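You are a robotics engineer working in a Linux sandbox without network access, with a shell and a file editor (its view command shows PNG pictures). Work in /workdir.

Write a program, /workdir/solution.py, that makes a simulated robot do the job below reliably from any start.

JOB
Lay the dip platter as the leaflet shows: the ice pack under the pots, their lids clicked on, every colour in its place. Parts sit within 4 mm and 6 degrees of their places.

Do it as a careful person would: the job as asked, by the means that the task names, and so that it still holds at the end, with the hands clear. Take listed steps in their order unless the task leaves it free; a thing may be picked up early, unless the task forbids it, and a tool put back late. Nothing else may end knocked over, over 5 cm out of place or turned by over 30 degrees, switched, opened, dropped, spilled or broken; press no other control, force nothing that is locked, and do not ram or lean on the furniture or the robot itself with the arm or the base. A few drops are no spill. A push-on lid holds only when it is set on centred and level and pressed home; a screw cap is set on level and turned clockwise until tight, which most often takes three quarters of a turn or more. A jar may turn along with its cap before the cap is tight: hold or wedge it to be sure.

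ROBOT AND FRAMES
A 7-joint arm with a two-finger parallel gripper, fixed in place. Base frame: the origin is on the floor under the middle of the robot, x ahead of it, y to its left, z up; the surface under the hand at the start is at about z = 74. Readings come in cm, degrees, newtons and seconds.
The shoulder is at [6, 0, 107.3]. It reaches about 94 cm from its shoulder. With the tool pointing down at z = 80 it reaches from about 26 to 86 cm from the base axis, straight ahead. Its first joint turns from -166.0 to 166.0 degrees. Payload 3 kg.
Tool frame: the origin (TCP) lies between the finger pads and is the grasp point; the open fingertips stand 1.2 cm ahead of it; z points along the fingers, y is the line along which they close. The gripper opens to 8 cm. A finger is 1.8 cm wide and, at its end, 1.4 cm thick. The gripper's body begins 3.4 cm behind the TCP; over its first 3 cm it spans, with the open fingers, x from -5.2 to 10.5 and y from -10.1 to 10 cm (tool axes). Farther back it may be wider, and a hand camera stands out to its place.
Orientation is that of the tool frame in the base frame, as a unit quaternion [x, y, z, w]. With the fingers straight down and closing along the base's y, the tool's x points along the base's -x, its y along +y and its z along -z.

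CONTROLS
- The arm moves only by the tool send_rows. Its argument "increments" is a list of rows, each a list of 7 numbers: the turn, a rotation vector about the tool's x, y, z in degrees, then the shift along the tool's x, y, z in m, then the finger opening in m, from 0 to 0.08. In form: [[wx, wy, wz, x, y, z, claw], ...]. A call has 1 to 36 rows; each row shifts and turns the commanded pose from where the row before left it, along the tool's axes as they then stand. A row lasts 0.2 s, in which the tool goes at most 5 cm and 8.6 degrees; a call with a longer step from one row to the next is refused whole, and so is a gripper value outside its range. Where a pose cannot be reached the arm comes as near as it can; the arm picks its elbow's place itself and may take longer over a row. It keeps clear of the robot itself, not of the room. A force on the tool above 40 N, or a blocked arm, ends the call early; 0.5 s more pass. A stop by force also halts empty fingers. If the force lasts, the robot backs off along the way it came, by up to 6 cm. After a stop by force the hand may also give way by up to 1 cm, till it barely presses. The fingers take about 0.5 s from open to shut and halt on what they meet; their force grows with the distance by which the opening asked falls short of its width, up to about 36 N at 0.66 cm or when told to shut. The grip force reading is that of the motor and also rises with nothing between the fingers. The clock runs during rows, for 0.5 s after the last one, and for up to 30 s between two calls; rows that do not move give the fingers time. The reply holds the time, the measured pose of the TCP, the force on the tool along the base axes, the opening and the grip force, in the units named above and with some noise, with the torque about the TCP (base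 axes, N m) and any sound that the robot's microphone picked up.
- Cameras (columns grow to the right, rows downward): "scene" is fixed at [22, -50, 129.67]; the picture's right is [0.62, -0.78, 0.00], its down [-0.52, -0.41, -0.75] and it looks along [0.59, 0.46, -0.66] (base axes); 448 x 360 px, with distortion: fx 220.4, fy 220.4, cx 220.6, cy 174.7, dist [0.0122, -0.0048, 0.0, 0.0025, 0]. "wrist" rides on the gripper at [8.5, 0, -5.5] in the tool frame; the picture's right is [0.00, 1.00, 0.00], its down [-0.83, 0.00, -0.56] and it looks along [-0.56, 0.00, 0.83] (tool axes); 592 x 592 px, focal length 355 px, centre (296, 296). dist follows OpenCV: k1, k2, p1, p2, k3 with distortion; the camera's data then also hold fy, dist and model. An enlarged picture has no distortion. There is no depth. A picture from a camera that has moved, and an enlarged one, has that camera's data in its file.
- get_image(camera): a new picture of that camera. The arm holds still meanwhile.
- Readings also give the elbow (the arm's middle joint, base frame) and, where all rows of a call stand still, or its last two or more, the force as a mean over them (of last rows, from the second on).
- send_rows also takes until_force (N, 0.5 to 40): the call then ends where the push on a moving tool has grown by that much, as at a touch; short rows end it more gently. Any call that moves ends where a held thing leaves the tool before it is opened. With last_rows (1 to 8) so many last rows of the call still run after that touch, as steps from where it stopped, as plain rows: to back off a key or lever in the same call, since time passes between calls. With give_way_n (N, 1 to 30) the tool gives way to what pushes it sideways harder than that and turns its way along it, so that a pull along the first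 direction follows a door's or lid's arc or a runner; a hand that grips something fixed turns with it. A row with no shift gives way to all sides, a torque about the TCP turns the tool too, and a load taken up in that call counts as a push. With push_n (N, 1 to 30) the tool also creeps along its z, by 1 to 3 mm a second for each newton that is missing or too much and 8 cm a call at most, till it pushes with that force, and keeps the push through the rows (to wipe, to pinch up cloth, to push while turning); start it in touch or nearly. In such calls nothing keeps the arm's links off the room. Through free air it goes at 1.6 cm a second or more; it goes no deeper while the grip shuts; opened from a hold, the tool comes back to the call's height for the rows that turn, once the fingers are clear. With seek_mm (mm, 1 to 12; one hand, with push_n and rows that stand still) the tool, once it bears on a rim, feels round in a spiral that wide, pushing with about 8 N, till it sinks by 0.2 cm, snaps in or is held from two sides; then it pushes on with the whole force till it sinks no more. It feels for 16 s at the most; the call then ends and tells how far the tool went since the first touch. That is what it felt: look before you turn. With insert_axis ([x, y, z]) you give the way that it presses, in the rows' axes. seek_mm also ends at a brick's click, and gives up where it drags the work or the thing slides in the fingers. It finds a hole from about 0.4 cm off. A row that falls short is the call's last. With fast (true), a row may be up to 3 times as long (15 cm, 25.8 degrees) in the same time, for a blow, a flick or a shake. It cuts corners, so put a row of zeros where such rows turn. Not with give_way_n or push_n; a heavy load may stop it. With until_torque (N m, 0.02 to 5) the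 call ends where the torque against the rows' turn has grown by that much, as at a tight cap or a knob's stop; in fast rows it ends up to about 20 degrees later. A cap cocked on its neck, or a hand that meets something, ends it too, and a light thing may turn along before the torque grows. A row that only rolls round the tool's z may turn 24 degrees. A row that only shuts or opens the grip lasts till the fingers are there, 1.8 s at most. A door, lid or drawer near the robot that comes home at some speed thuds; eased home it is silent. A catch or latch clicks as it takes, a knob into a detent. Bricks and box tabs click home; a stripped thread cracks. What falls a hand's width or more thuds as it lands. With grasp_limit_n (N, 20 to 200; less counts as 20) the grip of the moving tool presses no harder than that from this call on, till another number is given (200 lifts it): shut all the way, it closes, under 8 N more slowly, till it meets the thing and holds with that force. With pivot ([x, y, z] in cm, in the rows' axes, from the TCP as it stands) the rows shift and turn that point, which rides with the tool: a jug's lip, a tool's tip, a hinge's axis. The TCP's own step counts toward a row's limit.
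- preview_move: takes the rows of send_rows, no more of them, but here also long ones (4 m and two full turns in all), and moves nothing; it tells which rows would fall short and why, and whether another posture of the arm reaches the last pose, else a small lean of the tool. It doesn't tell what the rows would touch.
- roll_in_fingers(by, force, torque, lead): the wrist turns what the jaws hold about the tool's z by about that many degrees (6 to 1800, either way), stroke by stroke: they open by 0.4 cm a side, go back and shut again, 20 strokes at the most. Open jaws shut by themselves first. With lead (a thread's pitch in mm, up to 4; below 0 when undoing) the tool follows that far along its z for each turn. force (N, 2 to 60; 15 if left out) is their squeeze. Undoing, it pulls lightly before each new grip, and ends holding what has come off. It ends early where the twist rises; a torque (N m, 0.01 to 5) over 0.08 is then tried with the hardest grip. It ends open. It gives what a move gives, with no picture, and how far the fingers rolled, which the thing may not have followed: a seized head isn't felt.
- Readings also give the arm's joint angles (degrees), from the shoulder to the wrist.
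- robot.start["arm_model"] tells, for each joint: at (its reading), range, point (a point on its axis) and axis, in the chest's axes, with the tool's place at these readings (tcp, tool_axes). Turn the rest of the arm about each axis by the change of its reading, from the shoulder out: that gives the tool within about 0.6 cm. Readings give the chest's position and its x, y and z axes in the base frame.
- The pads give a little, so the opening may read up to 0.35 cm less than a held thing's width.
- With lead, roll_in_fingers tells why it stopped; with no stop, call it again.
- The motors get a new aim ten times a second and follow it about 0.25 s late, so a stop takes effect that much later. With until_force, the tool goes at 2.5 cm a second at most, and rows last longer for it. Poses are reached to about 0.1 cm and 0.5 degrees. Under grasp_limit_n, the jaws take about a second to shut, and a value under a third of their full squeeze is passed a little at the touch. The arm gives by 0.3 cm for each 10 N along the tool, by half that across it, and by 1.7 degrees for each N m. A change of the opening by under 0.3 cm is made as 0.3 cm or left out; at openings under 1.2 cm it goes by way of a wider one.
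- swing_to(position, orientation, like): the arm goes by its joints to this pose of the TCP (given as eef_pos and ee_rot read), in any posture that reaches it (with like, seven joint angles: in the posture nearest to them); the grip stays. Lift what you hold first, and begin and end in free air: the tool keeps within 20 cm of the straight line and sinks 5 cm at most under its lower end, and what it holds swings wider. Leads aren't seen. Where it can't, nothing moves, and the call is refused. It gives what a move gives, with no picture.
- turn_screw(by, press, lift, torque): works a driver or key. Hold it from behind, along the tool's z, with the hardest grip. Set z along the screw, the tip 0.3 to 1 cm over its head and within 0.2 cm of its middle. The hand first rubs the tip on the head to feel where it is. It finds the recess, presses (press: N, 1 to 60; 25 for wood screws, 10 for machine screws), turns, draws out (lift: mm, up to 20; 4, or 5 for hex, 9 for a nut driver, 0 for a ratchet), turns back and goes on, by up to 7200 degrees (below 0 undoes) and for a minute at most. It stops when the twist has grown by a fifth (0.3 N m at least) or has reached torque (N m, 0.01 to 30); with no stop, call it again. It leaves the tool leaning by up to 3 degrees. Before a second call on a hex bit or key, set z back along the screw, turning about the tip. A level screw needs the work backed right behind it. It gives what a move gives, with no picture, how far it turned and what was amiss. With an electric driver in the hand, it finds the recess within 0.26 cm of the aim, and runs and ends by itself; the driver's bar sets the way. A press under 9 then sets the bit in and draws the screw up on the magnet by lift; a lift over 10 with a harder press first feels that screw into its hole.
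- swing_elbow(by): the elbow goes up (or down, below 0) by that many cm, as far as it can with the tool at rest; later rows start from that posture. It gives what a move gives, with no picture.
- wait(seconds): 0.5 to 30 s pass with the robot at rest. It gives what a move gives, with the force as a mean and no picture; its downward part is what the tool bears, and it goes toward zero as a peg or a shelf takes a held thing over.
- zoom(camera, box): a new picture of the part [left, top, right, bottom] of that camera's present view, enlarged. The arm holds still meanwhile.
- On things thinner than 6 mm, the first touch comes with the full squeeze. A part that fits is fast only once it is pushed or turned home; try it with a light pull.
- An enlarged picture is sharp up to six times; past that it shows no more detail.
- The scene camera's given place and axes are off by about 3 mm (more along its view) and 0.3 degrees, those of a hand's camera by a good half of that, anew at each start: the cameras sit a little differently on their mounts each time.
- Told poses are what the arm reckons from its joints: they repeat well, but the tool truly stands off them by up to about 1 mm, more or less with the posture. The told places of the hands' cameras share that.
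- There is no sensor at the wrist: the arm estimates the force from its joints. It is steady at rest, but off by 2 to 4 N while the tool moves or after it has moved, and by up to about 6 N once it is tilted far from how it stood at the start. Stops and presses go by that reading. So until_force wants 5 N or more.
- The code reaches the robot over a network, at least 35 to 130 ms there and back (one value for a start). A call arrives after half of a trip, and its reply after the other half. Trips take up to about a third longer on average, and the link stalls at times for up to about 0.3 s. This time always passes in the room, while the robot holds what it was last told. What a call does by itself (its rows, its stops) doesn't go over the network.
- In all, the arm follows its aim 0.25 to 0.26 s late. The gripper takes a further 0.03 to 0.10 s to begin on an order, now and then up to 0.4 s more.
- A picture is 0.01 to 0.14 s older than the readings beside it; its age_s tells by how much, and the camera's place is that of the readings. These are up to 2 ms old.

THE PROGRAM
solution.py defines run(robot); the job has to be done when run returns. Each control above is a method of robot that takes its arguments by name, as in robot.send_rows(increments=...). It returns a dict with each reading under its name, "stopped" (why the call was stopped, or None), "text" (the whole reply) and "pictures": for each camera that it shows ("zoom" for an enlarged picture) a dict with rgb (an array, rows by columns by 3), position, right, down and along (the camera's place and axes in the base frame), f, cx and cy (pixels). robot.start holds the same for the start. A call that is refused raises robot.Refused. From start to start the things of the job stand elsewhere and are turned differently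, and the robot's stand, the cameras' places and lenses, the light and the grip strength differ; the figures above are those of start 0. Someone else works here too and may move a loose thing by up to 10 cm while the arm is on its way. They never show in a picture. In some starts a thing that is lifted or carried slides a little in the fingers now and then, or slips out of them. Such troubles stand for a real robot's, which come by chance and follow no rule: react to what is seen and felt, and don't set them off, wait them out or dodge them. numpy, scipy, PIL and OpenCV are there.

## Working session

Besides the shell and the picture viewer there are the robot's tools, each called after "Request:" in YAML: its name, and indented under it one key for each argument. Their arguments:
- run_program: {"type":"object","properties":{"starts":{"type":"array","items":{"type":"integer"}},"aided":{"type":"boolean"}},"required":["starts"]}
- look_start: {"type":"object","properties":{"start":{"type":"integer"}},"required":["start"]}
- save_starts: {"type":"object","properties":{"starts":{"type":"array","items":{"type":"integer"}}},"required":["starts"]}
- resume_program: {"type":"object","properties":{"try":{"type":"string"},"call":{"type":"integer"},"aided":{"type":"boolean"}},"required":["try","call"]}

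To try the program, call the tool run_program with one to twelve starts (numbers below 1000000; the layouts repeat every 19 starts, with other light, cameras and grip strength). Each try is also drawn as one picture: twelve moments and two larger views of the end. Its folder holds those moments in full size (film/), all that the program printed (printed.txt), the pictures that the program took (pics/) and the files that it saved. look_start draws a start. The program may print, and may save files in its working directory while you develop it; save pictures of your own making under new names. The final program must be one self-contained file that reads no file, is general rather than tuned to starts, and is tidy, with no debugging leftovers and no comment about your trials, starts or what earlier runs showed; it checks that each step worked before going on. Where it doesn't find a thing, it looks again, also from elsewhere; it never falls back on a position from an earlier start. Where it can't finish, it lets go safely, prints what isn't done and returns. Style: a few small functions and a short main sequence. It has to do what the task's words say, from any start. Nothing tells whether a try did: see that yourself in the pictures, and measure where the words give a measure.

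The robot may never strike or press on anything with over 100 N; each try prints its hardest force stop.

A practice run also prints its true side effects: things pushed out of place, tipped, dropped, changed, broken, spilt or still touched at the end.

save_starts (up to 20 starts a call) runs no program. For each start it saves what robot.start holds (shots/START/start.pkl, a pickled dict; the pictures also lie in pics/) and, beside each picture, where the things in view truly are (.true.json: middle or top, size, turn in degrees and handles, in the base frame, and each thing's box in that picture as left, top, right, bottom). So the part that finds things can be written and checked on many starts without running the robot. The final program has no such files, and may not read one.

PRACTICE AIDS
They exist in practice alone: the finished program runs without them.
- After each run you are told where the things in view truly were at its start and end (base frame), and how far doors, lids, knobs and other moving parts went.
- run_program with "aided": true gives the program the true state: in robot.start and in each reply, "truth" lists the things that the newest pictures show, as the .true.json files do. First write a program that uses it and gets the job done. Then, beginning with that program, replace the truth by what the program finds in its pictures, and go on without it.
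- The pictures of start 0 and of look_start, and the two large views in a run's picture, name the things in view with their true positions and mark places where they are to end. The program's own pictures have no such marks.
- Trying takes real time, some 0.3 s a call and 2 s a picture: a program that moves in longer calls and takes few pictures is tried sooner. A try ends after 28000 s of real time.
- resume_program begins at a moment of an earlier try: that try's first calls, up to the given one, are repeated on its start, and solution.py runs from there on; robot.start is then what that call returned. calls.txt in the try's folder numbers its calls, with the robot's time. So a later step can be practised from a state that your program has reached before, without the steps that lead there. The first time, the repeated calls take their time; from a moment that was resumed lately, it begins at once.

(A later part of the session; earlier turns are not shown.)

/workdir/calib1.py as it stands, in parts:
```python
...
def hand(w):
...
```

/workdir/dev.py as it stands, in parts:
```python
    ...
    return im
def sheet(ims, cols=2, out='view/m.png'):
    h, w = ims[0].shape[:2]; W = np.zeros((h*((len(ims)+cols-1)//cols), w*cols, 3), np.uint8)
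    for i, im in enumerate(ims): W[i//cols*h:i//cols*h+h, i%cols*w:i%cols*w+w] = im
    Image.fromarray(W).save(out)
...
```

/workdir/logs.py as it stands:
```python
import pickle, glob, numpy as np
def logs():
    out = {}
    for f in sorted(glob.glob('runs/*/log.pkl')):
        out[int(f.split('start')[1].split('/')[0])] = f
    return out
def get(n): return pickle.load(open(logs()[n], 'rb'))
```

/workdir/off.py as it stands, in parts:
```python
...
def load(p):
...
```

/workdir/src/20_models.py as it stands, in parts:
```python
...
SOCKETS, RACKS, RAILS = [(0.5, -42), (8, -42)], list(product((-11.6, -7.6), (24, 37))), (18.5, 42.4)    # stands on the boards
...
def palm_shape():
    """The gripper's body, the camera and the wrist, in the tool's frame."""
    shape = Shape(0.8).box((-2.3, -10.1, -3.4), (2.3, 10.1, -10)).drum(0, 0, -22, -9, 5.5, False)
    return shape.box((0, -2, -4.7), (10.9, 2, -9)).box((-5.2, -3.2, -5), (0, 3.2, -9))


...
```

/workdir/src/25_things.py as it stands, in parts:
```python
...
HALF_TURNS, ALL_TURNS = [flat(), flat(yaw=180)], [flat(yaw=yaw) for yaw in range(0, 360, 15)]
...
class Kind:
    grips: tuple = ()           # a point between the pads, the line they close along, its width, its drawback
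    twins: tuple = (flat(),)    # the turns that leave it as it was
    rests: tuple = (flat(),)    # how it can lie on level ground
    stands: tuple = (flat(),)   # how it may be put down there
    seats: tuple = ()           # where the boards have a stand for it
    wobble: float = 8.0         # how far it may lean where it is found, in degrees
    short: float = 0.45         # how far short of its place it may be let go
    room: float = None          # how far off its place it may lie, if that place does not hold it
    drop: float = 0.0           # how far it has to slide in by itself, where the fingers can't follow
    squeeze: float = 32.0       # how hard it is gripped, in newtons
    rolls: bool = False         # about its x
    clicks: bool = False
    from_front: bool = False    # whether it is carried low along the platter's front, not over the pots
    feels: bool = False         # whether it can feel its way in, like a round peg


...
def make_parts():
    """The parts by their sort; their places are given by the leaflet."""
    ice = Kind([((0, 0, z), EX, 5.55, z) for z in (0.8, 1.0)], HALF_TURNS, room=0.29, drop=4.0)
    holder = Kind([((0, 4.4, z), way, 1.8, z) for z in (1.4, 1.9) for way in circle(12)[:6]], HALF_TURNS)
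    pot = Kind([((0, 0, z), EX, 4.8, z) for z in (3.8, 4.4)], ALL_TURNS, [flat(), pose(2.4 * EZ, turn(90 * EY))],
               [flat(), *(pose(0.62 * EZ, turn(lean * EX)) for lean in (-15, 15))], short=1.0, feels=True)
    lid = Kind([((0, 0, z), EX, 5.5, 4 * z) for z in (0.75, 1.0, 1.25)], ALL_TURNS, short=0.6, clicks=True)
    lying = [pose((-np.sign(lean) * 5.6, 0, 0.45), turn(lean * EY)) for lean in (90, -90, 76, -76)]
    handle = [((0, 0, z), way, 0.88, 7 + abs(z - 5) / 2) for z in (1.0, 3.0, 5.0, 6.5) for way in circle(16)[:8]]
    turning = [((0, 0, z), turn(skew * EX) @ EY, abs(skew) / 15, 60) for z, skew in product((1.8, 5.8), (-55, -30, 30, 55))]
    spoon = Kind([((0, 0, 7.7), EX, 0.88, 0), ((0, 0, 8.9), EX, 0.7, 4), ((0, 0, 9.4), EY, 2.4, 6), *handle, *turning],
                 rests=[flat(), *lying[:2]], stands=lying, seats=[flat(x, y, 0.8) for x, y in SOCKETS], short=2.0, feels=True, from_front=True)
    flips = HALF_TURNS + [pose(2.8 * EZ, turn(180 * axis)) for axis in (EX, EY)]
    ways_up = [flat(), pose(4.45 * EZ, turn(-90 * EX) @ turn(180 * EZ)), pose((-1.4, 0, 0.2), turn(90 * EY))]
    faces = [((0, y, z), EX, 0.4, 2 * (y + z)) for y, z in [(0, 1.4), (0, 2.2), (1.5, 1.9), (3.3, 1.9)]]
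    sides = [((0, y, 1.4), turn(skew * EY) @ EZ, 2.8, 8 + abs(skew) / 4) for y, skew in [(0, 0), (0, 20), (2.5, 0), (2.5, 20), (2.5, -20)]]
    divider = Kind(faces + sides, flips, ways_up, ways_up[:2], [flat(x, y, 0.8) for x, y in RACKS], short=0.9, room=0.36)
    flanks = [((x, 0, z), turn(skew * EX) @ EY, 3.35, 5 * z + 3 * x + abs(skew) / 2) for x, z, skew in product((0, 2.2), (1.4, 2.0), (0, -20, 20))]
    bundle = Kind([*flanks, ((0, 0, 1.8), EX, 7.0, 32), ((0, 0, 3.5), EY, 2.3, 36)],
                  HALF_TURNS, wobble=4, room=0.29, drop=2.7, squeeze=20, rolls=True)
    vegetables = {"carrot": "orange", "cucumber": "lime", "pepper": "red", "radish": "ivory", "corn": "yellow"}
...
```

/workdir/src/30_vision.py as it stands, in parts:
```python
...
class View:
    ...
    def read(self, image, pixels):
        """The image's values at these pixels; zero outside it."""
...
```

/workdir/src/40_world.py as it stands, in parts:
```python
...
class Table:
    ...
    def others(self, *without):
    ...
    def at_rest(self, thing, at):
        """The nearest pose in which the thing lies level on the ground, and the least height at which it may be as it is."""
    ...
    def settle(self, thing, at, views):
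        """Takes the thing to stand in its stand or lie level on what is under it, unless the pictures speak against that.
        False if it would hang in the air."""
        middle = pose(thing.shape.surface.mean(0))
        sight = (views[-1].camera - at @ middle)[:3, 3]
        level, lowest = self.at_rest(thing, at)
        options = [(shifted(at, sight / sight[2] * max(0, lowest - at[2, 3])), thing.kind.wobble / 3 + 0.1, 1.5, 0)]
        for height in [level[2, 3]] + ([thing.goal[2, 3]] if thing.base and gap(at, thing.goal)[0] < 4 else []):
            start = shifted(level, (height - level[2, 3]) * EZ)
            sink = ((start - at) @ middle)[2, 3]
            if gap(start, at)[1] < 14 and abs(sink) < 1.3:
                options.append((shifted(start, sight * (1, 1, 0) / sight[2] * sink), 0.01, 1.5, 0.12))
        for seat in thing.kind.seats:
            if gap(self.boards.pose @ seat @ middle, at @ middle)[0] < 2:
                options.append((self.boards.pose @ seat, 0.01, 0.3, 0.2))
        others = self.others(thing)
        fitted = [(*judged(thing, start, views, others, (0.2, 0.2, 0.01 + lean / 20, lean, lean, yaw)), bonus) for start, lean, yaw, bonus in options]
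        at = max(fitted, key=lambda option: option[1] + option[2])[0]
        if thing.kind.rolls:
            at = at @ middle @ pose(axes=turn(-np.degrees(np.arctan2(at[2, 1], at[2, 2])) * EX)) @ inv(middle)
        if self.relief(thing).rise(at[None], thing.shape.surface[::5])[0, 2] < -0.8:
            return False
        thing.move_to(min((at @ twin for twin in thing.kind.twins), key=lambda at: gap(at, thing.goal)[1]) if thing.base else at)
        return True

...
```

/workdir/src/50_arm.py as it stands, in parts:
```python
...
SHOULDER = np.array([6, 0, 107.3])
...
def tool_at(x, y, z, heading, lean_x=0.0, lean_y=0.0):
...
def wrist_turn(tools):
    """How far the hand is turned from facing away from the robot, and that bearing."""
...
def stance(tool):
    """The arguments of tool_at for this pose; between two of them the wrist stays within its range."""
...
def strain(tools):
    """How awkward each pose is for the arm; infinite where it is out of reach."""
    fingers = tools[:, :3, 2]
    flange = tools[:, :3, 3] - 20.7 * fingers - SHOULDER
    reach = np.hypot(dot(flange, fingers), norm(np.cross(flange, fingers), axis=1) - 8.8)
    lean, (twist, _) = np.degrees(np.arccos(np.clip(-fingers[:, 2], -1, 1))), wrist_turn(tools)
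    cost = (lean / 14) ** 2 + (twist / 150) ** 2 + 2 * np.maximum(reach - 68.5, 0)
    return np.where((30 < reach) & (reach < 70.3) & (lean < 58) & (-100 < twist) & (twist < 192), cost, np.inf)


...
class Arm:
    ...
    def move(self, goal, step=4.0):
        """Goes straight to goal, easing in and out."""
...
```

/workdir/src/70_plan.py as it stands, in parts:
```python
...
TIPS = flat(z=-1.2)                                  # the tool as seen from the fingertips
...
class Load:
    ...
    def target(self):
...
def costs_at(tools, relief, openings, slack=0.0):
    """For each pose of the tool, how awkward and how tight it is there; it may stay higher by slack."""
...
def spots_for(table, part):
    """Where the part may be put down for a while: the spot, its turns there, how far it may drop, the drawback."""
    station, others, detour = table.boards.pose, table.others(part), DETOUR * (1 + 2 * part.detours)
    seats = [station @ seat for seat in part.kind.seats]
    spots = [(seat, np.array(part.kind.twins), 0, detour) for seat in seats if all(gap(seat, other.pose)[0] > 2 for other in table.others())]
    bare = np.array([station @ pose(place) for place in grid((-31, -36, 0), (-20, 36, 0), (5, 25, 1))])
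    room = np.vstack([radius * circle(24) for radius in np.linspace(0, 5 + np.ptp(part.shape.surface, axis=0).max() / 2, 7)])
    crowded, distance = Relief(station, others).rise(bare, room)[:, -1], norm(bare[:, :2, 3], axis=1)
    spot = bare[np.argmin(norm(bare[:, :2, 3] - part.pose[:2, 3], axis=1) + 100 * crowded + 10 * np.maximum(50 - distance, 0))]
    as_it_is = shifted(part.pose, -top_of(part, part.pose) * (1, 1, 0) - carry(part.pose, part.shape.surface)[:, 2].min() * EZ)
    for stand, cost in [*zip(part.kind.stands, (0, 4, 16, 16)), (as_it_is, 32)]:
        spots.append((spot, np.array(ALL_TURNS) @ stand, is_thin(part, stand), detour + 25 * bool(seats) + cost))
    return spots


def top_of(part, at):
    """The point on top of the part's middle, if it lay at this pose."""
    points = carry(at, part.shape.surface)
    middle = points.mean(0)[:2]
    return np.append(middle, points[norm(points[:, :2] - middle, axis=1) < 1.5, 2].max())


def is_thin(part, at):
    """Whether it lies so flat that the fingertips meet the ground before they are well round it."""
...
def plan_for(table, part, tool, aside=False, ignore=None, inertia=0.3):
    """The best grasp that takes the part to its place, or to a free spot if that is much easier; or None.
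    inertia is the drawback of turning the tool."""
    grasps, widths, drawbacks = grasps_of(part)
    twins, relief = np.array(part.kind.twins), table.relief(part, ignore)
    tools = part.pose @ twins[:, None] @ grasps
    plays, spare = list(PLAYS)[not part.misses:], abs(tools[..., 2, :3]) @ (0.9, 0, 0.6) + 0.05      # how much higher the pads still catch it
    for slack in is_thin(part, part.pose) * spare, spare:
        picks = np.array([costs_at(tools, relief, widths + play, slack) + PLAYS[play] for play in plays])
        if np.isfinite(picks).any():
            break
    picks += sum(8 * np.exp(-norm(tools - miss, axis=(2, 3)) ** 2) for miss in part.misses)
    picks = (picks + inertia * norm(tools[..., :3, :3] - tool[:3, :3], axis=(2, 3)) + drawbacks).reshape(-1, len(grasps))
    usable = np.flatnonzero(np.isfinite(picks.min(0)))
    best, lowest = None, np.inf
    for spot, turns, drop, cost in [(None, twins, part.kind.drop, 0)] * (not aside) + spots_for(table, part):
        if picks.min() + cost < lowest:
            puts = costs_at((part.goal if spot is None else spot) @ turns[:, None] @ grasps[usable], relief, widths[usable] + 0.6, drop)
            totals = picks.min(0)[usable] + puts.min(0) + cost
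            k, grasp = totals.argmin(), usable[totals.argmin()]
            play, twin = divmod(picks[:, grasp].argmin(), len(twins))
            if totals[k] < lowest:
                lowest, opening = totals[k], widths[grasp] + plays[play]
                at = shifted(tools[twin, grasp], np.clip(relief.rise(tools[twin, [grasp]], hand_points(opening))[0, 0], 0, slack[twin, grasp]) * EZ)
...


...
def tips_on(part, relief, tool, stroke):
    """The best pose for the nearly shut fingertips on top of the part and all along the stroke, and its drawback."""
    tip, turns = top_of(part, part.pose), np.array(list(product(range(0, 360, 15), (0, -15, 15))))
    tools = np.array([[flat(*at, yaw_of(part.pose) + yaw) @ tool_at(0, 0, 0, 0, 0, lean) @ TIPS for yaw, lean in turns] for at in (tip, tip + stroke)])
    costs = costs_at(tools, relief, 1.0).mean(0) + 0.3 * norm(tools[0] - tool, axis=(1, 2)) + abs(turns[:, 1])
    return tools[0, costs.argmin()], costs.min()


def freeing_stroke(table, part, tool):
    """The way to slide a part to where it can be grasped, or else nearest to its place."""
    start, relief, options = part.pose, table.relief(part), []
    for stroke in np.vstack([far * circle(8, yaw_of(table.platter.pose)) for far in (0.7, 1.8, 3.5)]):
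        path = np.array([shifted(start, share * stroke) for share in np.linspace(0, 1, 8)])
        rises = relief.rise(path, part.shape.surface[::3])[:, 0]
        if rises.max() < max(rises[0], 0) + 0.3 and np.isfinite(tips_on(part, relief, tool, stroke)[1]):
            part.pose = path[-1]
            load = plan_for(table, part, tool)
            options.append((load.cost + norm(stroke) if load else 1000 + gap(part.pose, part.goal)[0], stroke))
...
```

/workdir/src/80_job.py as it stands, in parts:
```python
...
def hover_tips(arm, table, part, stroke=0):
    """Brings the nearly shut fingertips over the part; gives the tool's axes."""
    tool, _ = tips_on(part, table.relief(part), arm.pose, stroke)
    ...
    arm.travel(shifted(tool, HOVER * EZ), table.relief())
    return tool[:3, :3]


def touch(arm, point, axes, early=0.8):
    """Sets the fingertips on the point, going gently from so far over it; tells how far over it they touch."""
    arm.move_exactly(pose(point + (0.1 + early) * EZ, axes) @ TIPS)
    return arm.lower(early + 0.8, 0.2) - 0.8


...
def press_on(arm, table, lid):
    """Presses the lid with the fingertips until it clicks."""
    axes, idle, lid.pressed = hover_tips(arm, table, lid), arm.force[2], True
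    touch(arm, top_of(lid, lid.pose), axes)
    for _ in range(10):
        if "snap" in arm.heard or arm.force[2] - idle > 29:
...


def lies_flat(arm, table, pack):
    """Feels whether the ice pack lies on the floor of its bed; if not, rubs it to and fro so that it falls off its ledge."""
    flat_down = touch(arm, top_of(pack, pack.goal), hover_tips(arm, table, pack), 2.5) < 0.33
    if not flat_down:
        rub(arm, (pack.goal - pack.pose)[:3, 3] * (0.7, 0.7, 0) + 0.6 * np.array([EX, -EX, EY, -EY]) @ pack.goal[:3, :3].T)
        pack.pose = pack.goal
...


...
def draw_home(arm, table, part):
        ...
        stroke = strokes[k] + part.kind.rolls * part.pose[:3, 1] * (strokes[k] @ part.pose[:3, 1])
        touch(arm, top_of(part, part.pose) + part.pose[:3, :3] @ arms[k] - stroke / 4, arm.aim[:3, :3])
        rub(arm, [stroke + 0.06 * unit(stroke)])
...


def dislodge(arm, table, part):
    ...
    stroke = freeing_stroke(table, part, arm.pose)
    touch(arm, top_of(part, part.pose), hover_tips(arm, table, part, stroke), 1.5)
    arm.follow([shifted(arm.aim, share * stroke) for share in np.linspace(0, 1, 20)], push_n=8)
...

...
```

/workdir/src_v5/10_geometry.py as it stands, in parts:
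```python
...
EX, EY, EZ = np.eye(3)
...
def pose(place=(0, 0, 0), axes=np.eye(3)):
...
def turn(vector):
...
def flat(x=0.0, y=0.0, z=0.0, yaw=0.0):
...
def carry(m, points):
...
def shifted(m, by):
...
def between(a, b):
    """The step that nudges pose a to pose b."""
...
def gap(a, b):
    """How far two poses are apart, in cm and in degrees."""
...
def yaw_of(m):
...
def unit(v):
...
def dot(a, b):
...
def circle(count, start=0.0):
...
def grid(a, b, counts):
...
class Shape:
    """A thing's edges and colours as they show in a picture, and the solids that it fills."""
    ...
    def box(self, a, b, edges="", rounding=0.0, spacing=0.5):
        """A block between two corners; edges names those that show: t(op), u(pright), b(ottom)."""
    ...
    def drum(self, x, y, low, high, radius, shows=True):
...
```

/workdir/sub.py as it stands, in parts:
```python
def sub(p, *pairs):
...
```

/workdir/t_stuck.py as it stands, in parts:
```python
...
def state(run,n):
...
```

```bash
cd /workdir && export OMP_NUM_THREADS=1; cp -r src src_v6; cat > ed.py <<'E'
exec(open('sub.py').read())
sub('src/20_models.py',
('''    """The gripper's body, the camera and the wrist, in the tool's frame."""
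    shape = Shape(0.8).box((-2.3, -10.1, -3.4), (2.3, 10.1, -10)).drum(0, 0, -22, -9, 5.5, False)
    return shape.box((0, -2, -4.7), (10.9, 2, -9)).box((-5.2, -3.2, -5), (0, 3.2, -9))
''','''    """The gripper's body, the camera, the wrist and all places where the forearm's end may be, in the tool's frame."""
    shape = Shape(0.8).box((-2.3, -10.1, -3.4), (2.3, 10.1, -10)).drum(0, 0, -16, -9, 5.5, False)
    shape.surface = np.vstack([shape.surface, *(radius * circle(60) - back * EZ for radius, back in [(9.5, 15.2), (13.4, 16.8), (15, 20.7)])])
    return shape.box((0, -2, -4.7), (10.9, 2, -9)).box((-5.2, -3.2, -5), (0, 3.2, -9))
'''))
sub('src/50_arm.py',("(lean < 58) & (-100 < twist) & (twist < 192), cost","(lean < 58) & (abs(twist - 46) < 146 - lean / 2), cost"))
sub('src/25_things.py',
('''    lying = [pose((-np.sign(lean) * 5.6, 0, 0.45), turn(lean * EY)) for lean in (90, -90, 76, -76)]
''','''    lying = [pose((0, -5.6, 0.45), turn(-lean * EX) @ turn(side * EZ)) for lean, side in product((90, 76), (90, -90))]
'''),
('''    wobble: float = 8.0 ''','''    broad: tuple = None         # where the fingertips can bear on it, if not on its middle
    wobble: float = 8.0 '''),
('''seats=[flat(x, y, 0.8) for x, y in SOCKETS], short=2.0, feels=True, from_front=True)''','''seats=[flat(x, y, 0.8) for x, y in SOCKETS],
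                 broad=(0, 0, 9.4), short=2.0, feels=True, from_front=True)'''))
sub('src/70_plan.py',
('''    spots = [(seat, np.array(part.kind.twins), 0, detour) for seat in seats if all(gap(seat, other.pose)[0] > 2 for other in table.others())]
''','''    free = [seat for seat in seats if all(gap(seat, other.pose)[0] > 2 for other in table.others())]
    spots, turns = [(seat, np.array([*part.kind.twins, flat(yaw=180)]), 0, detour) for seat in free], np.array(ALL_TURNS)
'''),
('''    for stand, cost in [*zip(part.kind.stands, (0, 4, 16, 16)), (as_it_is, 32)]:
        spots.append((spot, np.array(ALL_TURNS) @ stand, is_thin(part, stand), detour + 25 * bool(seats) + cost))
''','''    askew = 9 * (1 - turns[:, 0, 0]) / len(part.kind.twins)
    for stand, cost in [*zip(part.kind.stands, askew + np.c_[0, 4, 16, 16].T), (as_it_is, 40)]:
        spots.append((spot, turns @ stand, is_thin(part, stand), detour + (detour + 11) * bool(seats) + cost))
'''),
('''    """The point on top of the part's middle, if it lay at this pose."""
    points = carry(at, part.shape.surface)
    middle = points.mean(0)[:2]
''','''    """The point on top of the part's middle or broad end, if it lay at this pose."""
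    points = carry(at, part.shape.surface)
    middle = (carry(at, part.kind.broad) if part.kind.broad else points.mean(0))[:2]
'''),
('''        if picks.min() + cost < lowest:''','''        if picks.min() + np.min(cost) < lowest:'''),
('''            totals = picks.min(0)[usable] + puts.min(0) + cost
''','''            puts += np.reshape(cost, (-1, 1))
            totals = picks.min(0)[usable] + puts.min(0)
'''),
("costs_at(tools, relief, 1.0).mean(0)","costs_at(tools, relief, 1.0, 0.4).mean(0)"))
sub('src/40_world.py',
('''        for seat in thing.kind.seats:
            if gap(self.boards.pose @ seat @ middle, at @ middle)[0] < 2:
                options.append((self.boards.pose @ seat, 0.01, 0.3, 0.2))
''','''        for seat in (self.boards.pose @ seat for seat in thing.kind.seats):
            if gap(seat @ middle, at @ middle)[0] < 2:
                options.append((seat @ HALF_TURNS[thing.pose is not None and bool(gap(thing.pose, seat)[1] > 150)], 0.01, 0.3, 0.2))
'''))
E
python ed.py; cat > t_x.py <<'E'
import sys; sys.argv.append('x'); exec(open('t_stuck.py').read())
def chain(run,n,k):
    v,table=state(run,n); part=table.things[k]; part.laid=False; S=table.boards.pose; tool=v.hand.pose; print(run,n,S[:3,3])
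    for step in range(5):
        t0=time.time(); l=plan_for(table,part,tool)
        if l is None:
            try: st=freeing_stroke(table,part,tool)
            except Setback as e: print('  ',e); return
            print('   stroke',st); part.pose=shifted(part.pose,st); continue
        at=l.target@l.pose
        print('   cost %.1f'%l.cost,'PARK' if l.spot is not None else 'home','pick',stance(l.grasp)[3:].round(),'put',stance(l.target)[3:].round(),inv(l.pose)[:3,3],l.opening,'->',(inv(S)@at)[:3,3],at[:3,2],'xup %.1f'%at[2,0],'%.1fs'%(time.time()-t0),flush=True)
        if l.spot is None: return
        part.pose=table.at_rest(part,at)[0]; part.detours+=1; tool=l.target
if __name__=='__main__':
  for a in [('027_start54',93,11),('027_start54',67,11),('027_start54',149,11),('027_start54',190,12),('027_start55',111,11),('027_start55',182,12),('027_start56',148,11),('027_start56',298,12),('027_start57',70,11),('027_start54',85,11)]: chain(*a)
E
cp t_x.py t_chain.py; python t_x.py
```

```text
027_start54 93 [67.99 15.64 73.92]
   cost 57.1 PARK pick [31.  0. -0.] put [-60.  -0.  -0.] [ 0.75 -0.    9.4 ] 3.4 -> [-19.95   4.15   0.45] [-0.5   0.87 -0.  ] xup 1.0 4.4s
   cost 74.6 PARK pick [120. -39. -23.] put [  0.   0. -45.] [1.05 0.   9.82] 3.4 -> [  0.5 -42.    0.8] [-0.  0.  1.] xup -0.0 0.8s
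   cost 1.1 home pick [-90.  -0.  -0.] put [90. -0.  0.] [-0.   0.   8.3] 1.88 -> [5.25 4.34 2.59] [0. 0. 1.] xup -0.0 0.8s
027_start54 67 [67.98 15.62 73.94]
   cost 36.7 home pick [ 32. -13.  35.] put [  0.   0. -52.] [-1.31  0.11  9.77] 3.4 -> [5.3  4.32 2.58] [0. 0. 1.] xup -0.0 3.1s
027_start54 149 [68.   15.62 73.94]
   cost 53.5 PARK pick [211.   0.   0.] put [90. -0. -0.] [-0.75 -0.    9.4 ] 3.4 -> [-22.75   3.4    0.45] [ 0.  1. -0.] xup -1.0 4.2s
   cost 31.9 home pick [ 90. -45.   0.] put [  0.   0. -45.] [-1.05 -0.    9.82] 3.4 -> [5.27 4.35 2.58] [0. 0. 1.] xup -0.0 0.6s
027_start54 190 [68.   15.68 73.96]
   cost 50.0 PARK pick [102. -37.  -8.] put [  0.   0. -53.] [-1.07 -0.    6.87] 1.88 -> [  8.  -42.    0.8] [-0.  0.  1.] xup 0.0 3.2s
   cost 1.3 home pick [-90.  -0.  -0.] put [-90.  -0.   0.] [ 0.  -0.   8.3] 1.88 -> [ 5.23 -4.51  2.58] [0. 0. 1.] xup -0.0 0.7s
027_start55 111 [68.06 15.51 73.97]
   cost 55.6 PARK pick [35. -0.  0.] put [90. -0. -0.] [ 0.75 -0.    9.4 ] 3.4 -> [-22.75   0.4    0.45] [-0.  1. -0.] xup 1.0 4.0s
   cost 111.8 PARK pick [90. -0. -0.] put [90. -0. -0.] [0.75 0.   9.4 ] 3.4 -> [-22.75   0.4    0.45] [-0.  1. -0.] xup 1.0 1.6s
   cost 167.8 PARK pick [90. -0. -0.] put [90. -0. -0.] [0.75 0.   9.4 ] 3.4 -> [-22.75   0.4    0.45] [-0.  1. -0.] xup 1.0 1.6s
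   cost 223.8 PARK pick [90. -0. -0.] put [90. -0. -0.] [0.75 0.   9.4 ] 3.4 -> [-22.75   0.4    0.45] [-0.  1. -0.] xup 1.0 1.5s
   cost 279.8 PARK pick [90. -0. -0.] put [90. -0. -0.] [0.75 0.   9.4 ] 3.4 -> [-22.75   0.4    0.45] [-0.  1. -0.] xup 1.0 1.6s
027_start55 182 [68.06 15.47 73.98]
   stroke [3.5  0.01 0.  ]
   stroke [0.49 0.5  0.  ]
   stroke [1.8 0.  0. ]
   stroke [-0.7 -0.   0. ]
   stroke [0.7 0.  0. ]
027_start56 148 [68.1  10.61 73.97]
   cost 55.6 PARK pick [29.  0. -0.] put [90. -0. -0.] [0.74 0.   9.4 ] 3.4 -> [-22.75   3.4    0.45] [ 0.  1. -0.] xup 1.0 4.1s
   cost 111.8 PARK pick [90. -0. -0.] put [90. -0. -0.] [0.74 0.   9.4 ] 3.4 -> [-22.75   3.4    0.45] [ 0.  1. -0.] xup 1.0 1.7s
   cost 167.8 PARK pick [90. -0. -0.] put [90. -0. -0.] [0.74 0.   9.4 ] 3.4 -> [-22.75   3.4    0.45] [ 0.  1. -0.] xup 1.0 1.5s
   cost 223.8 PARK pick [90. -0. -0.] put [90. -0. -0.] [0.74 0.   9.4 ] 3.4 -> [-22.75   3.4    0.45] [ 0.  1. -0.] xup 1.0 1.6s
   cost 279.8 PARK pick [90. -0. -0.] put [90. -0. -0.] [0.74 0.   9.4 ] 3.4 -> [-22.75   3.4    0.45] [ 0.  1. -0.] xup 1.0 1.6s
027_start56 298 [68.12 10.62 73.99]
   the fingers cannot get at it
027_start57 70 [68.22  5.49 74.11]
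   cost 57.8 PARK pick [225.  -0.  -0.] put [90. -0. -0.] [ 0.75 -0.    9.4 ] 3.4 -> [-28.25  30.4    0.45] [ 0.  1. -0.] xup 1.0 4.5s
   cost 73.8 PARK pick [ 90. -45.   0.] put [ -0.  -0. -45.] [1.04 0.   9.82] 3.4 -> [  0.5 -42.    0.8] [-0.  0.  1.] xup -0.0 0.6s
   cost 1.1 home pick [-90.  -0.  -0.] put [90.  0. -0.] [-0.   0.   8.3] 1.88 -> [4.82 4.32 2.55] [-0. -0.  1.] xup 0.0 0.6s
027_start54 85 [67.99 15.64 73.92]
   cost 88.7 PARK pick [-75.  -1.   7.] put [30. -6. -3.] [0.   0.58 0.84] 1.88 -> [-14.99  10.75   3.47] [-0.83 -0.51 -0.25] xup 0.1 3.8s
   cost 149.6 PARK pick [43.  1.  3.] put [28.  2.  2.] [0.91 0.4  0.88] 1.88 -> [-14.49  13.36   1.71] [-0.88 -0.46 -0.11] xup 0.9 1.3s
   cost 169.7 PARK pick [29.  1.  0.] put [-60.  -0.  -0.] [0.84 0.   9.4 ] 3.4 -> [-19.95   4.15   0.45] [-0.5   0.87 -0.  ] xup 1.0 1.8s
   cost 130.6 PARK pick [120. -39. -23.] put [  0.   0. -45.] [1.05 0.   9.82] 3.4 -> [  0.5 -42.    0.8] [-0.  0.  1.] xup -0.0 0.7s
   cost 1.1 home pick [-90.  -0.  -0.] put [90. -0.  0.] [0.  0.  8.3] 1.88 -> [5.25 4.34 2.59] [0. 0. 1.] xup -0.0 0.8s
```

```bash
cd /workdir && export OMP_NUM_THREADS=1; cat > ed.py <<'E'
exec(open('sub.py').read())
sub('src/70_plan.py',
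('''    spots, turns = [(seat, np.array([*part.kind.twins, flat(yaw=180)]), 0, detour) for seat in free], np.array(ALL_TURNS)
''','''    turns = np.array(ALL_TURNS)
    spots = [(seat, turns[::3] if part.kind.feels else np.array(part.kind.twins), 0, detour) for seat in free]
'''),
('''    tip, turns = top_of(part, part.pose), np.array(list(product(range(0, 360, 15), (0, -15, 15))))
    tools = np.array([[flat(*at, yaw_of(part.pose) + yaw) @ tool_at(0, 0, 0, 0, 0, lean) @ TIPS for yaw, lean in turns] for at in (tip, tip + stroke)])
    costs = costs_at(tools, relief, 1.0, 0.4).mean(0) + 0.3 * norm(tools[0] - tool, axis=(1, 2)) + abs(turns[:, 1])
    return tools[0, costs.argmin()], costs.min()
''','''    top, shifts = top_of(part, part.pose), [0 * EZ, *0.6 * circle(6 * np.any(stroke))]
    choices = list(product(shifts, range(0, 360, 15), (0, -15, 15)))
    tools = np.array([flat(*top + shift, yaw_of(part.pose) + yaw) @ tool_at(0, 0, 0, 0, 0, lean) @ TIPS for shift, yaw, lean in choices])
    costs = costs_at(np.array([tools, pose(stroke * np.ones(3)) @ tools]), relief, 1.0, 0.4).mean(0)
    costs += 0.3 * norm(tools - tool, axis=(1, 2)) + [abs(lean) + 15 * norm(shift) for shift, _, lean in choices]
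    return tools[costs.argmin()], costs.min()
'''),
("for far in (0.7, 1.8, 3.5)]","for far in (0.7, 1.8, 3.5, 6.5)]"),
("np.linspace(0, 1, 8)]","np.linspace(0, 1, 12)]"))
sub('src/40_world.py',
('''                options.append((seat @ HALF_TURNS[thing.pose is not None and bool(gap(thing.pose, seat)[1] > 150)], 0.01, 0.3, 0.2))
''','''                known = thing.pose is not None and gap(thing.pose, seat)[0] < 1
                options.append((flat(*seat[:3, 3], yaw_of(thing.pose if known else seat)), 0.01, 0.3, 0.2))
'''))
sub('src/80_job.py',
('''over the part; gives the tool's axes."""''','''over the part; gives the point on it that they aim at."""'''),
('''    return tool[:3, :3]


def touch(arm, point, axes, early=0.8):''','''    return (tool @ inv(TIPS))[:3, 3]


def touch(arm, point, early=0.8):'''),
("pose(point + (0.1 + early) * EZ, axes) @ TIPS","pose(point + (0.1 + early) * EZ, arm.aim[:3, :3]) @ TIPS"),
('''    axes, idle, lid.pressed = hover_tips(arm, table, lid), arm.force[2], True
    touch(arm, top_of(lid, lid.pose), axes)
''','''    top, idle, lid.pressed = hover_tips(arm, table, lid), arm.force[2], True
    touch(arm, top)
'''),
('''    flat_down = touch(arm, top_of(pack, pack.goal), hover_tips(arm, table, pack), 2.5) < 0.33
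''','''    hover_tips(arm, table, pack)
    flat_down = touch(arm, top_of(pack, pack.goal), 2.5) < 0.33
'''),
(" - stroke / 4, arm.aim[:3, :3])"," - stroke / 4)"),
("touch(arm, top_of(part, part.pose), hover_tips(arm, table, part, stroke), 1.5)","touch(arm, hover_tips(arm, table, part, stroke), 1.5)"))
E
python ed.py; python t_chain.py
```

```text
027_start54 93 [67.99 15.64 73.92]
   cost 57.1 PARK pick [31.  0. -0.] put [-60.  -0.  -0.] [ 0.75 -0.    9.4 ] 3.4 -> [-19.95   4.15   0.45] [-0.5   0.87 -0.  ] xup 1.0 4.6s
   cost 74.6 PARK pick [120. -39. -23.] put [  0.   0. -45.] [1.05 0.   9.82] 3.4 -> [  0.5 -42.    0.8] [-0.  0.  1.] xup -0.0 0.8s
   cost 1.1 home pick [-90.  -0.  -0.] put [90. -0.  0.] [-0.   0.   8.3] 1.88 -> [5.25 4.34 2.59] [0. 0. 1.] xup -0.0 0.8s
027_start54 67 [67.98 15.62 73.94]
   cost 36.7 home pick [ 32. -13.  35.] put [  0.   0. -52.] [-1.31  0.11  9.77] 3.4 -> [5.3  4.32 2.58] [0. 0. 1.] xup -0.0 3.3s
027_start54 149 [68.   15.62 73.94]
   cost 53.5 PARK pick [211.   0.   0.] put [90. -0. -0.] [-0.75 -0.    9.4 ] 3.4 -> [-22.75   3.4    0.45] [ 0.  1. -0.] xup -1.0 4.3s
   cost 31.9 home pick [ 90. -45.   0.] put [  0.   0. -45.] [-1.05 -0.    9.82] 3.4 -> [5.27 4.35 2.58] [0. 0. 1.] xup -0.0 0.6s
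027_start54 190 [68.   15.68 73.96]
   cost 47.8 PARK pick [102. -37.  -8.] put [ 45.  37. -37.] [-1.07 -0.    5.37] 1.88 -> [  8.  -42.    0.8] [-0.  0.  1.] xup 0.0 3.3s
   cost 1.1 home pick [-45.  -0.  -0.] put [-90.  -0.   0.] [-0.   0.   8.3] 1.88 -> [ 5.23 -4.51  2.58] [0. 0. 1.] xup -0.0 0.6s
027_start55 111 [68.06 15.51 73.97]
   cost 46.5 PARK pick [ 35. -22.  31.] put [-90. -53.  -0.] [ 1.06 -0.    9.77] 3.4 -> [  8.  -42.    0.8] [-0.  0.  1.] xup -0.0 3.3s
   cost 7.4 home pick [90. -0. -0.] put [ 0.  0. -0.] [ 0. -0. 10.] 3.4 -> [5.13 4.26 2.54] [-0. -0.  1.] xup 0.0 0.6s
027_start55 182 [68.06 15.47 73.98]
   stroke [6.5  0.01 0.  ]
   stroke [-0.   0.7  0. ]
   stroke [-0.7 -0.   0. ]
   stroke [-0.7 -0.   0. ]
   stroke [0.7 0.  0. ]
027_start56 148 [68.1  10.61 73.97]
   cost 46.4 PARK pick [ 29. -18.  33.] put [-90. -53.  -0.] [1.06 0.   9.77] 3.4 -> [  8.  -42.    0.8] [-0.  0.  1.] xup -0.0 3.3s
   cost 7.4 home pick [90. -0. -0.] put [ 0. -0.  0.] [ 0.  0. 10.] 3.4 -> [5.16 4.49 2.58] [0. 0. 1.] xup -0.0 0.5s
027_start56 298 [68.12 10.62 73.99]
   stroke [ 2.48 -2.47  0.  ]
   cost 107.6 PARK pick [65.  7. -3.] put [60.  6. -4.] [-0.77  0.04  1.73] 3.0 -> [-22.75   3.4    0.45] [ 0.  1. -0.] xup -1.0 0.9s
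   cost 31.9 home pick [ 90. -45.   0.] put [ -0.  -0. -45.] [-1.04 -0.    9.82] 3.4 -> [ 5.06 -4.31  2.58] [0. 0. 1.] xup -0.0 0.7s
027_start57 70 [68.22  5.49 74.11]
   cost 57.8 PARK pick [225.  -0.  -0.] put [90. -0. -0.] [ 0.75 -0.    9.4 ] 3.4 -> [-28.25  30.4    0.45] [ 0.  1. -0.] xup 1.0 5.1s
   cost 73.8 PARK pick [ 90. -45.   0.] put [-45. -32. -32.] [1.04 0.   9.82] 3.4 -> [  0.5 -42.    0.8] [-0.  0.  1.] xup -0.0 0.7s
   cost 1.3 home pick [45. -0. -0.] put [-90.   0.  -0.] [-0.  -0.   8.3] 1.88 -> [4.82 4.32 2.55] [-0. -0.  1.] xup 0.0 0.7s
027_start54 85 [67.99 15.64 73.92]
   cost 88.7 PARK pick [-75.  -1.   7.] put [30. -6. -3.] [0.   0.58 0.84] 1.88 -> [-14.99  10.75   3.47] [-0.83 -0.51 -0.25] xup 0.1 4.4s
   cost 149.6 PARK pick [43.  1.  3.] put [28.  2.  2.] [0.91 0.4  0.88] 1.88 -> [-14.49  13.36   1.71] [-0.88 -0.46 -0.11] xup 0.9 1.4s
   cost 169.7 PARK pick [29.  1.  0.] put [-60.  -0.  -0.] [0.84 0.   9.4 ] 3.4 -> [-19.95   4.15   0.45] [-0.5   0.87 -0.  ] xup 1.0 2.0s
   cost 130.6 PARK pick [120. -39. -23.] put [  0.   0. -45.] [1.05 0.   9.82] 3.4 -> [  0.5 -42.    0.8] [-0.  0.  1.] xup -0.0 0.8s
   cost 1.1 home pick [-90.  -0.  -0.] put [90. -0.  0.] [0.  0.  8.3] 1.88 -> [5.25 4.34 2.59] [0. 0. 1.] xup -0.0 0.8s
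```

```bash
cd /workdir && cat src/00_head.py src/10_geometry.py src/20_models.py src/25_things.py src/30_vision.py src/40_world.py src/50_arm.py > solution.py && cat >> solution.py <<'E'

def run(robot):
    import pickle, time
    arm = Arm(robot); R = np.random.default_rng(int(abs(arm.pose[1, 3]) * 100)); out = []; t0 = time.time()
    arm.move(tool_at(55, 5, 100, 45))
    while time.time() - t0 < 400 and len(out) < 900:
        x, y = R.uniform((36, -38), (78, 55)); lean = R.uniform(25, 56); way = R.uniform(0, 2 * np.pi)
        g = tool_at(x, y, R.uniform(76, 92), R.uniform(-180, 180), lean * np.cos(way), lean * np.sin(way))
        f = g[:3, 2]; fl = g[:3, 3] - 20.7 * f - SHOULDER
        if not 30 < np.hypot(fl @ f, norm(np.cross(fl, f)) - 8.8) < 70.3 or not -110 < wrist_turn(g)[0] < 205: continue
        a, b = stance(arm.aim), stance(g)
        path = [tool_at(*s) for s in np.linspace(a, b, 21)[1:]]
        steps = [(between(a, b).reshape(2, 3) @ a[:3, :3]) for a, b in zip([arm.aim, *path], path)]
        r = robot.preview_move(increments=np.array([[*sw, *sh / 100, 0.04] for sh, sw in steps]).tolist())
        out.append((g, r['text']))
        if len(out) < 4: print(stance(g).round(), r['text'][:400])
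    pickle.dump(out, open('prev.pkl', 'wb')); print(len(out))
E
```

```text
(no output)
```

Request:
run_program:
  starts: [54,55]

```text
start 54: the program ran to its end; ended at 72 s after 901 calls; force stops 0; side effects: none; picture: runs/029_start54/film.png
truly, at the start (base frame, cm): bamboo platter middle [68.1, 15.5, 76.4], turned -90.0 degrees; ice pack middle [66.7, 46.0, 75.7], turned -90.0 degrees; pot holder middle [75.5, 46.0, 77.2], turned -90.0 degrees; blue dip pot middle [75.9, -5.0, 77.4], turned -90.0 degrees; green dip pot middle [79.3, -11.5, 77.4], turned -176.0 degrees; red dip pot middle [81.9, -22.1, 77.0], turned 123.0 degrees; dip spoon middle [76.1, -26.5, 80.4], turned -90.0 degrees; dip spoon middle [68.6, -26.5, 80.4], turned -90.0 degrees; white divider middle [60.5, 52.5, 76.2], turned -90.0 degrees; white divider middle [60.5, 39.5, 76.2], turned -90.0 degrees; white divider middle [56.5, 52.5, 76.2], turned -90.0 degrees; white divider middle [56.5, 39.5, 76.2], turned -90.0 degrees; carrot bundle middle [43.9, -21.2, 75.7], turned -148.0 degrees; cucumber bundle middle [58.7, -26.0, 76.5], turned -90.0 degrees; red pepper bundle middle [48.3, -11.8, 75.7], turned 77.0 degrees; white radish bundle middle [58.7, -4.0, 76.5], turned -90.0 degrees
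truly, at the end (base frame, cm): bamboo platter middle [68.1, 15.5, 76.4], turned -90.0 degrees; ice pack middle [66.7, 46.0, 75.7], turned -90.0 degrees; pot holder middle [75.5, 46.0, 77.2], turned -90.0 degrees; blue dip pot middle [75.9, -5.0, 77.4], turned -90.0 degrees; green dip pot middle [79.3, -11.5, 77.4], turned -176.0 degrees; red dip pot middle [81.9, -22.1, 77.0], turned 123.0 degrees; dip spoon middle [76.1, -26.5, 80.4], turned -90.0 degrees; dip spoon middle [68.6, -26.5, 80.4], turned -90.0 degrees; white divider middle [60.5, 39.5, 76.2], turned -90.0 degrees; white divider middle [56.5, 52.5, 76.2], turned -90.0 degrees; white divider middle [56.5, 39.5, 76.2], turned -90.0 degrees; carrot bundle middle [43.9, -21.2, 75.7], turned -148.0 degrees; cucumber bundle middle [58.7, -26.0, 76.5], turned -90.0 degrees; red pepper bundle middle [48.3, -11.8, 75.7], turned 77.0 degrees; white radish bundle middle [58.7, -4.0, 76.5], turned -90.0 degrees; baby corn bundle middle [58.7, -20.5, 76.5], turned -90.0 degrees
[ 45.  13.  88. -33.  19.  18.] every row is in reach
[ 59.  38.  86.  75. -48.   4.] every row is in reach
[ 52.  46.  92.  61. -10. -36.] every row is in reach
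900

start 55: the program ran to its end; ended at 64 s after 901 calls; force stops 0; side effects: none; picture: runs/029_start55/film.png
truly, at the start (base frame, cm): bamboo platter middle [68.1, 15.5, 76.4], turned -90.0 degrees; ice pack middle [66.7, 46.0, 75.7], turned -90.0 degrees; pot holder middle [75.5, 46.0, 77.2], turned -90.0 degrees; blue dip pot middle [75.9, -5.0, 77.4], turned -90.0 degrees; green dip pot middle [79.7, -15.3, 77.4], turned -161.0 degrees; red dip pot middle [82.1, -22.5, 77.0], turned 164.0 degrees; dip spoon middle [76.1, -26.5, 80.4], turned -90.0 degrees; dip spoon middle [68.6, -26.5, 80.4], turned -90.0 degrees; white divider middle [60.5, 52.5, 76.2], turned -90.0 degrees; white divider middle [60.5, 39.5, 76.2], turned -90.0 degrees; white divider middle [56.5, 52.5, 76.2], turned -90.0 degrees; white divider middle [56.5, 39.5, 76.2], turned -90.0 degrees; carrot bundle middle [58.7, -15.0, 76.5], turned -90.0 degrees; cucumber bundle middle [36.1, -14.3, 75.7], turned 64.0 degrees; red pepper bundle middle [58.7, -9.5, 76.5], turned -90.0 degrees; white radish bundle middle [58.7, -4.0, 76.5], turned -90.0 degrees
truly, at the end (base frame, cm): bamboo platter middle [68.1, 15.5, 76.4], turned -90.0 degrees; ice pack middle [66.7, 46.0, 75.7], turned -90.0 degrees; pot holder middle [75.5, 46.0, 77.2], turned -90.0 degrees; blue dip pot middle [75.9, -5.0, 77.4], turned -90.0 degrees; green dip pot middle [79.7, -15.3, 77.4], turned -161.0 degrees; red dip pot middle [82.1, -22.5, 77.0], turned 164.0 degrees; dip spoon middle [76.1, -26.5, 80.4], turned -90.0 degrees; dip spoon middle [68.6, -26.5, 80.4], turned -90.0 degrees; white divider middle [60.5, 52.5, 76.2], turned -90.0 degrees; white divider middle [60.5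, 39.5, 76.2], turned -90.0 degrees; white divider middle [56.5, 52.5, 76.2], turned -90.0 degrees; white divider middle [56.5, 39.5, 76.2], turned -90.0 degrees; carrot bundle middle [58.7, -15.0, 76.5], turned -90.0 degrees; cucumber bundle middle [36.1, -14.3, 75.7], turned 64.0 degrees; red pepper bundle middle [58.7, -9.5, 76.5], turned -90.0 degrees; white radish bundle middle [58.7, -4.0, 76.5], turned -90.0 degrees
[ 60.   8.  89. 198. -30.   6.] every row is in reach
[ 37.  36.  82. -38.  -6.  38.] every row is in reach
[ 60.  50.  91. 172.  18.  34.] every row is in reach
900
```

```bash
cd /workdir && export OMP_NUM_THREADS=1; cat > t_x.py <<'E'
exec(open('dev.py').read())
import re, collections
D=sum((pickle.load(open(f,'rb')) for f in glob.glob('runs/029_*/prev.pkl')),[])
print(collections.Counter(re.sub(r'[\d.]+','N',t)[:150] for g,t in D).most_common(8))
G=np.array([g for g,t in D]); ok=np.array(['every row is in reach' in t for g,t in D])
def wrist(tools):
    f=tools[:,:3,2]; flange=tools[:,:3,3]-20.7*f-SHOULDER
    out=unit(flange*(1,1,0)); u=unit(out-f*dot(out,f)[:,None]); u=np.where(dot(np.cross(f,u),np.cross(-EZ,out))[:,None]>0,u,-u)
    for _ in range(3):
        W=flange-8.8*u; far=norm(W,axis=1); out=unit(W*(1,1,0))
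        slope=np.arcsin(-W[:,2]/far)+np.arccos(np.clip((far**2+39.3**2-32.7**2)/(78.6*far),-1,1))+0.21
        d=out*np.cos(slope)[:,None]-EZ*np.sin(slope)[:,None]
        u=unit(d-f*dot(d,f)[:,None]); 
    return np.degrees(np.arccos(dot(d,f))), np.degrees(np.arctan2(dot(u,tools[:,:3,1]),-dot(u,tools[:,:3,0]))), far
print(wrist(np.array([flat(67.99,15.64,73.92)@tool_at(8.6,-30.4,7,102,-37,-8),flat(67.99,15.64,73.92)@tool_at(8.6,-30.4,7,102,-51,-11),tool_at(42.4,33.3,103.4,0)])))
tw,b=wrist_turn(G); st=np.array([stance(g) for g in G]); br=np.radians(b)
side=st[:,4]*np.cos(br)+st[:,5]*np.sin(br); fwd=-st[:,4]*np.sin(br)+st[:,5]*np.cos(br); r=norm(G[:,:2,3],axis=1)
print('ok',ok.mean())
import matplotlib; matplotlib.use('Agg'); import matplotlib.pyplot as plt
fig,ax=plt.subplots(1,3,figsize=(16,6)); q6,q7,far=wrist(G)
for a,(x,y) in zip(ax,[(tw,side),(r,fwd),(tw+side,fwd)]):
    a.plot(x[ok],y[ok],'.',c='g',ms=3); a.plot(x[~ok],y[~ok],'x',c='r',ms=4); a.grid()
plt.tight_layout(); plt.savefig('view/m.png',dpi=90)
E
python t_x.py
```

```text
[('every row is in reach', 1798), ('would fall short: row N (row N: joint N, N at its end (N is at the shoulder); short by N cm and N degrees; no clear posture reaches the last pose from', 1), ("would fall short: row N (row N: the arm would meet the robot's body; short by N cm and N degrees; another posture of the arm reaches the last pose)", 1)]
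(array([44.21, 53.08, 54.59]), array([-65.25, -51.71,  42.45]), array([61.34, 61.57, 43.88]))
ok 0.9988888888888889Traceback (most recent call last):
  File "/workdir/t_x.py", line 19, in <module>
    import matplotlib; matplotlib.use('Agg'); import matplotlib.pyplot as plt
    ^^^^^^^^^^^^^^^^^
ModuleNotFoundError: No module named 'matplotlib'
```

```bash
cd /workdir && export OMP_NUM_THREADS=1; cat > ed.py <<'E'
exec(open('sub.py').read())
sub('src/50_arm.py',("(30 < reach) & (reach < 70.3) & (lean < 58) & (abs(twist - 46) < 146 - lean / 2), cost","(25 + lean / 4.5 < reach) & (reach < 70.3) & (lean < 58) & (abs(twist - 46) < 146 - lean / 4), cost"))
sub('src/70_plan.py',("            part.pose = path[-1]\n","            part.pose = table.at_rest(part, path[-1])[0]\n"))
sub('t_chain.py',("part.pose=shifted(part.pose,st)","part.pose=table.at_rest(part,shifted(part.pose,st))[0]"))
E
python ed.py; python t_chain.py | grep -A5 -E "^027_start55 182|^027_start54 149|54 85"; cat t_plan.py | head -30; grep -hE "plan (pepper|carrot|corn|radish|cucumber)" runs/02[3-6]*/log.txt | awk '{$1="";$2="";$3="";print}' | sort | uniq -c | sort -rn | head -12
```

```text
027_start54 149 [68.   15.62 73.94]
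   cost 53.5 PARK pick [211.   0.   0.] put [90. -0. -0.] [-0.75 -0.    9.4 ] 3.4 -> [-22.75   3.4    0.45] [ 0.  1. -0.] xup -1.0 4.7s
   cost 31.9 home pick [ 90. -45.   0.] put [  0.   0. -45.] [-1.05 -0.    9.82] 3.4 -> [5.27 4.35 2.58] [0. 0. 1.] xup -0.0 0.6s
027_start54 190 [68.   15.68 73.96]
   cost 47.8 PARK pick [102. -37.  -8.] put [ 45.  37. -37.] [-1.07 -0.    5.37] 1.88 -> [  8.  -42.    0.8] [-0.  0.  1.] xup 0.0 3.3s
   cost 1.1 home pick [-45.  -0.  -0.] put [-90.  -0.   0.] [-0.   0.   8.3] 1.88 -> [ 5.23 -4.51  2.58] [0. 0. 1.] xup -0.0 0.7s
--
027_start55 182 [68.06 15.47 73.98]
   stroke [-6.5  -0.01  0.  ]
   cost 34.4 home pick [180.  -0. -37.] put [  0.   0. -53.] [-1.08  0.    9.77] 3.4 -> [ 5.15 -4.53  2.55] [-0.  0.  1.] xup 0.0 0.9s
027_start56 148 [68.1  10.61 73.97]
   cost 46.4 PARK pick [ 29. -18.  33.] put [-90. -53.  -0.] [1.06 0.   9.77] 3.4 -> [  8.  -42.    0.8] [-0.  0.  1.] xup -0.0 3.2s
   cost 7.4 home pick [90. -0. -0.] put [ 0. -0.  0.] [ 0.  0. 10.] 3.4 -> [5.16 4.49 2.58] [0. 0. 1.] xup -0.0 0.6s
--
027_start54 85 [67.99 15.64 73.92]
   cost 88.7 PARK pick [-75.  -1.   7.] put [30. -6. -3.] [0.   0.58 0.84] 1.88 -> [-14.99  10.75   3.47] [-0.83 -0.51 -0.25] xup 0.1 3.9s
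   cost 149.6 PARK pick [43.  1.  3.] put [28.  2.  2.] [0.91 0.4  0.88] 1.88 -> [-14.49  13.36   1.71] [-0.88 -0.46 -0.11] xup 0.9 1.3s
   cost 105.1 PARK pick [209.  19. -33.] put [  0.   0. -53.] [1.15 0.01 9.76] 3.4 -> [  0.5 -42.    0.8] [-0.  0.  1.] xup -0.0 0.9s
   cost 1.1 home pick [-90.  -0.  -0.] put [90. -0.  0.] [-0.   0.   8.3] 1.88 -> [5.25 4.34 2.59] [0. 0. 1.] xup -0.0 0.9s
exec(open('t_far.py').read())
for n in map(int,sys.argv[1:]):
    tb,S=table_of(n); t0=time.time(); print(n-19)
    for parts in tb.parts.values():
        waiting=list(parts)
        for _ in range(len(parts)+4):
            if not waiting: break
            try: ld=next_load(tb,waiting,tool_at(0,0,0,0))
            except Setback as x: print('   FAIL',waiting[0].name,x); break
            part=ld.part; a=stance(ld.grasp); b=stance(ld.target)
            ca=costs_at(ld.grasp[None],tb.relief(part),ld.opening,is_thin(part,part.pose))[0]; cb=costs_at(ld.target[None],tb.relief(part),ld.width+.6,part.kind.drop if ld.spot is None else 1)[0]
            if ld.spot is not None or ca+cb>12+4*part.kind.drop or abs(ld.width-part.kind.grips[0][2])>0.1: print('  %-16s'%part.name,(inv(S)@part.pose)[:3,3],'%s w %.1f pick h %.0f l %.0f c %.1f put h %.0f l %.0f c %.1f'%('PARK' if ld.spot is not None else '',ld.width,a[3],norm(a[4:]),ca,b[3],norm(b[4:]),cb))
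            part.pose=ld.target@ld.pose
            if ld.spot is not None: part.pose=tb.at_rest(part,part.pose)[0]; part.detours+=1
            else: part.pose=part.goal
            if ld.spot is None: waiting.remove(part); part.laid=True
    print('   %.0fs'%(time.time()-t0))
     39    plan radish bundle NONE
     17    plan corn bundle NONE
      5    plan corn bundle pick [-2. 0. 0.] put [ 0. 0. -0.] open 3.9
      3    plan pepper bundle pick [ 0. -0. 0.] put [ 0. 0. -0.] open 3.9
      3    plan corn bundle PARK pick [76. 16. -3.] put [-30. 11. 19.] open 8.0
      2    plan radish bundle pick [30. -0. 0.] put [ 0. -0. -0.] open 4.3
      2    plan radish bundle pick [12. -2. 7.] put [ 0. -0. 7.] open 4.3
      2    plan radish bundle pick [ 0. -0. 0.] put [-0. 0. 0.] open 4.3
      2    plan radish bundle pick [ 0. -0. 0.] put [ 0. -0. -0.] open 3.9
      2    plan pepper bundle pick [-40. -0. -0.] put [-0. 0. 0.] open 4.3
      2    plan pepper bundle pick [-0. -0. -0.] put [ 0. 0. -0.] open 3.9
      2    plan pepper bundle pick [-0. -0. -0.] put [ 0. -0. -0.] open 3.9
```

```bash
cd /workdir && export OMP_NUM_THREADS=1; (timeout 560 python t_plan.py 19 20 21 22 23 24 25 26 27 28 > a.txt 2>&1 &) ; timeout 560 python t_plan.py 29 30 31 32 33 34 35 36 37 > b.txt 2>&1; sleep 20; cat a.txt b.txt | grep -v "^   [0-9]*s$" | cut -c1-130 | head -90
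```

```text
10
  red pot          [ 12.   -36.21   0.77] PARK w 4.8 pick h 196 l 51 c inf put h -15 l 52 c 14.2
  spoon            [  8.02 -41.9    0.8 ]  w 2.4 pick h 45 l 23 c 5.9 put h 45 l 23 c 2.6
11
12
13
14
15
16
17
18
```

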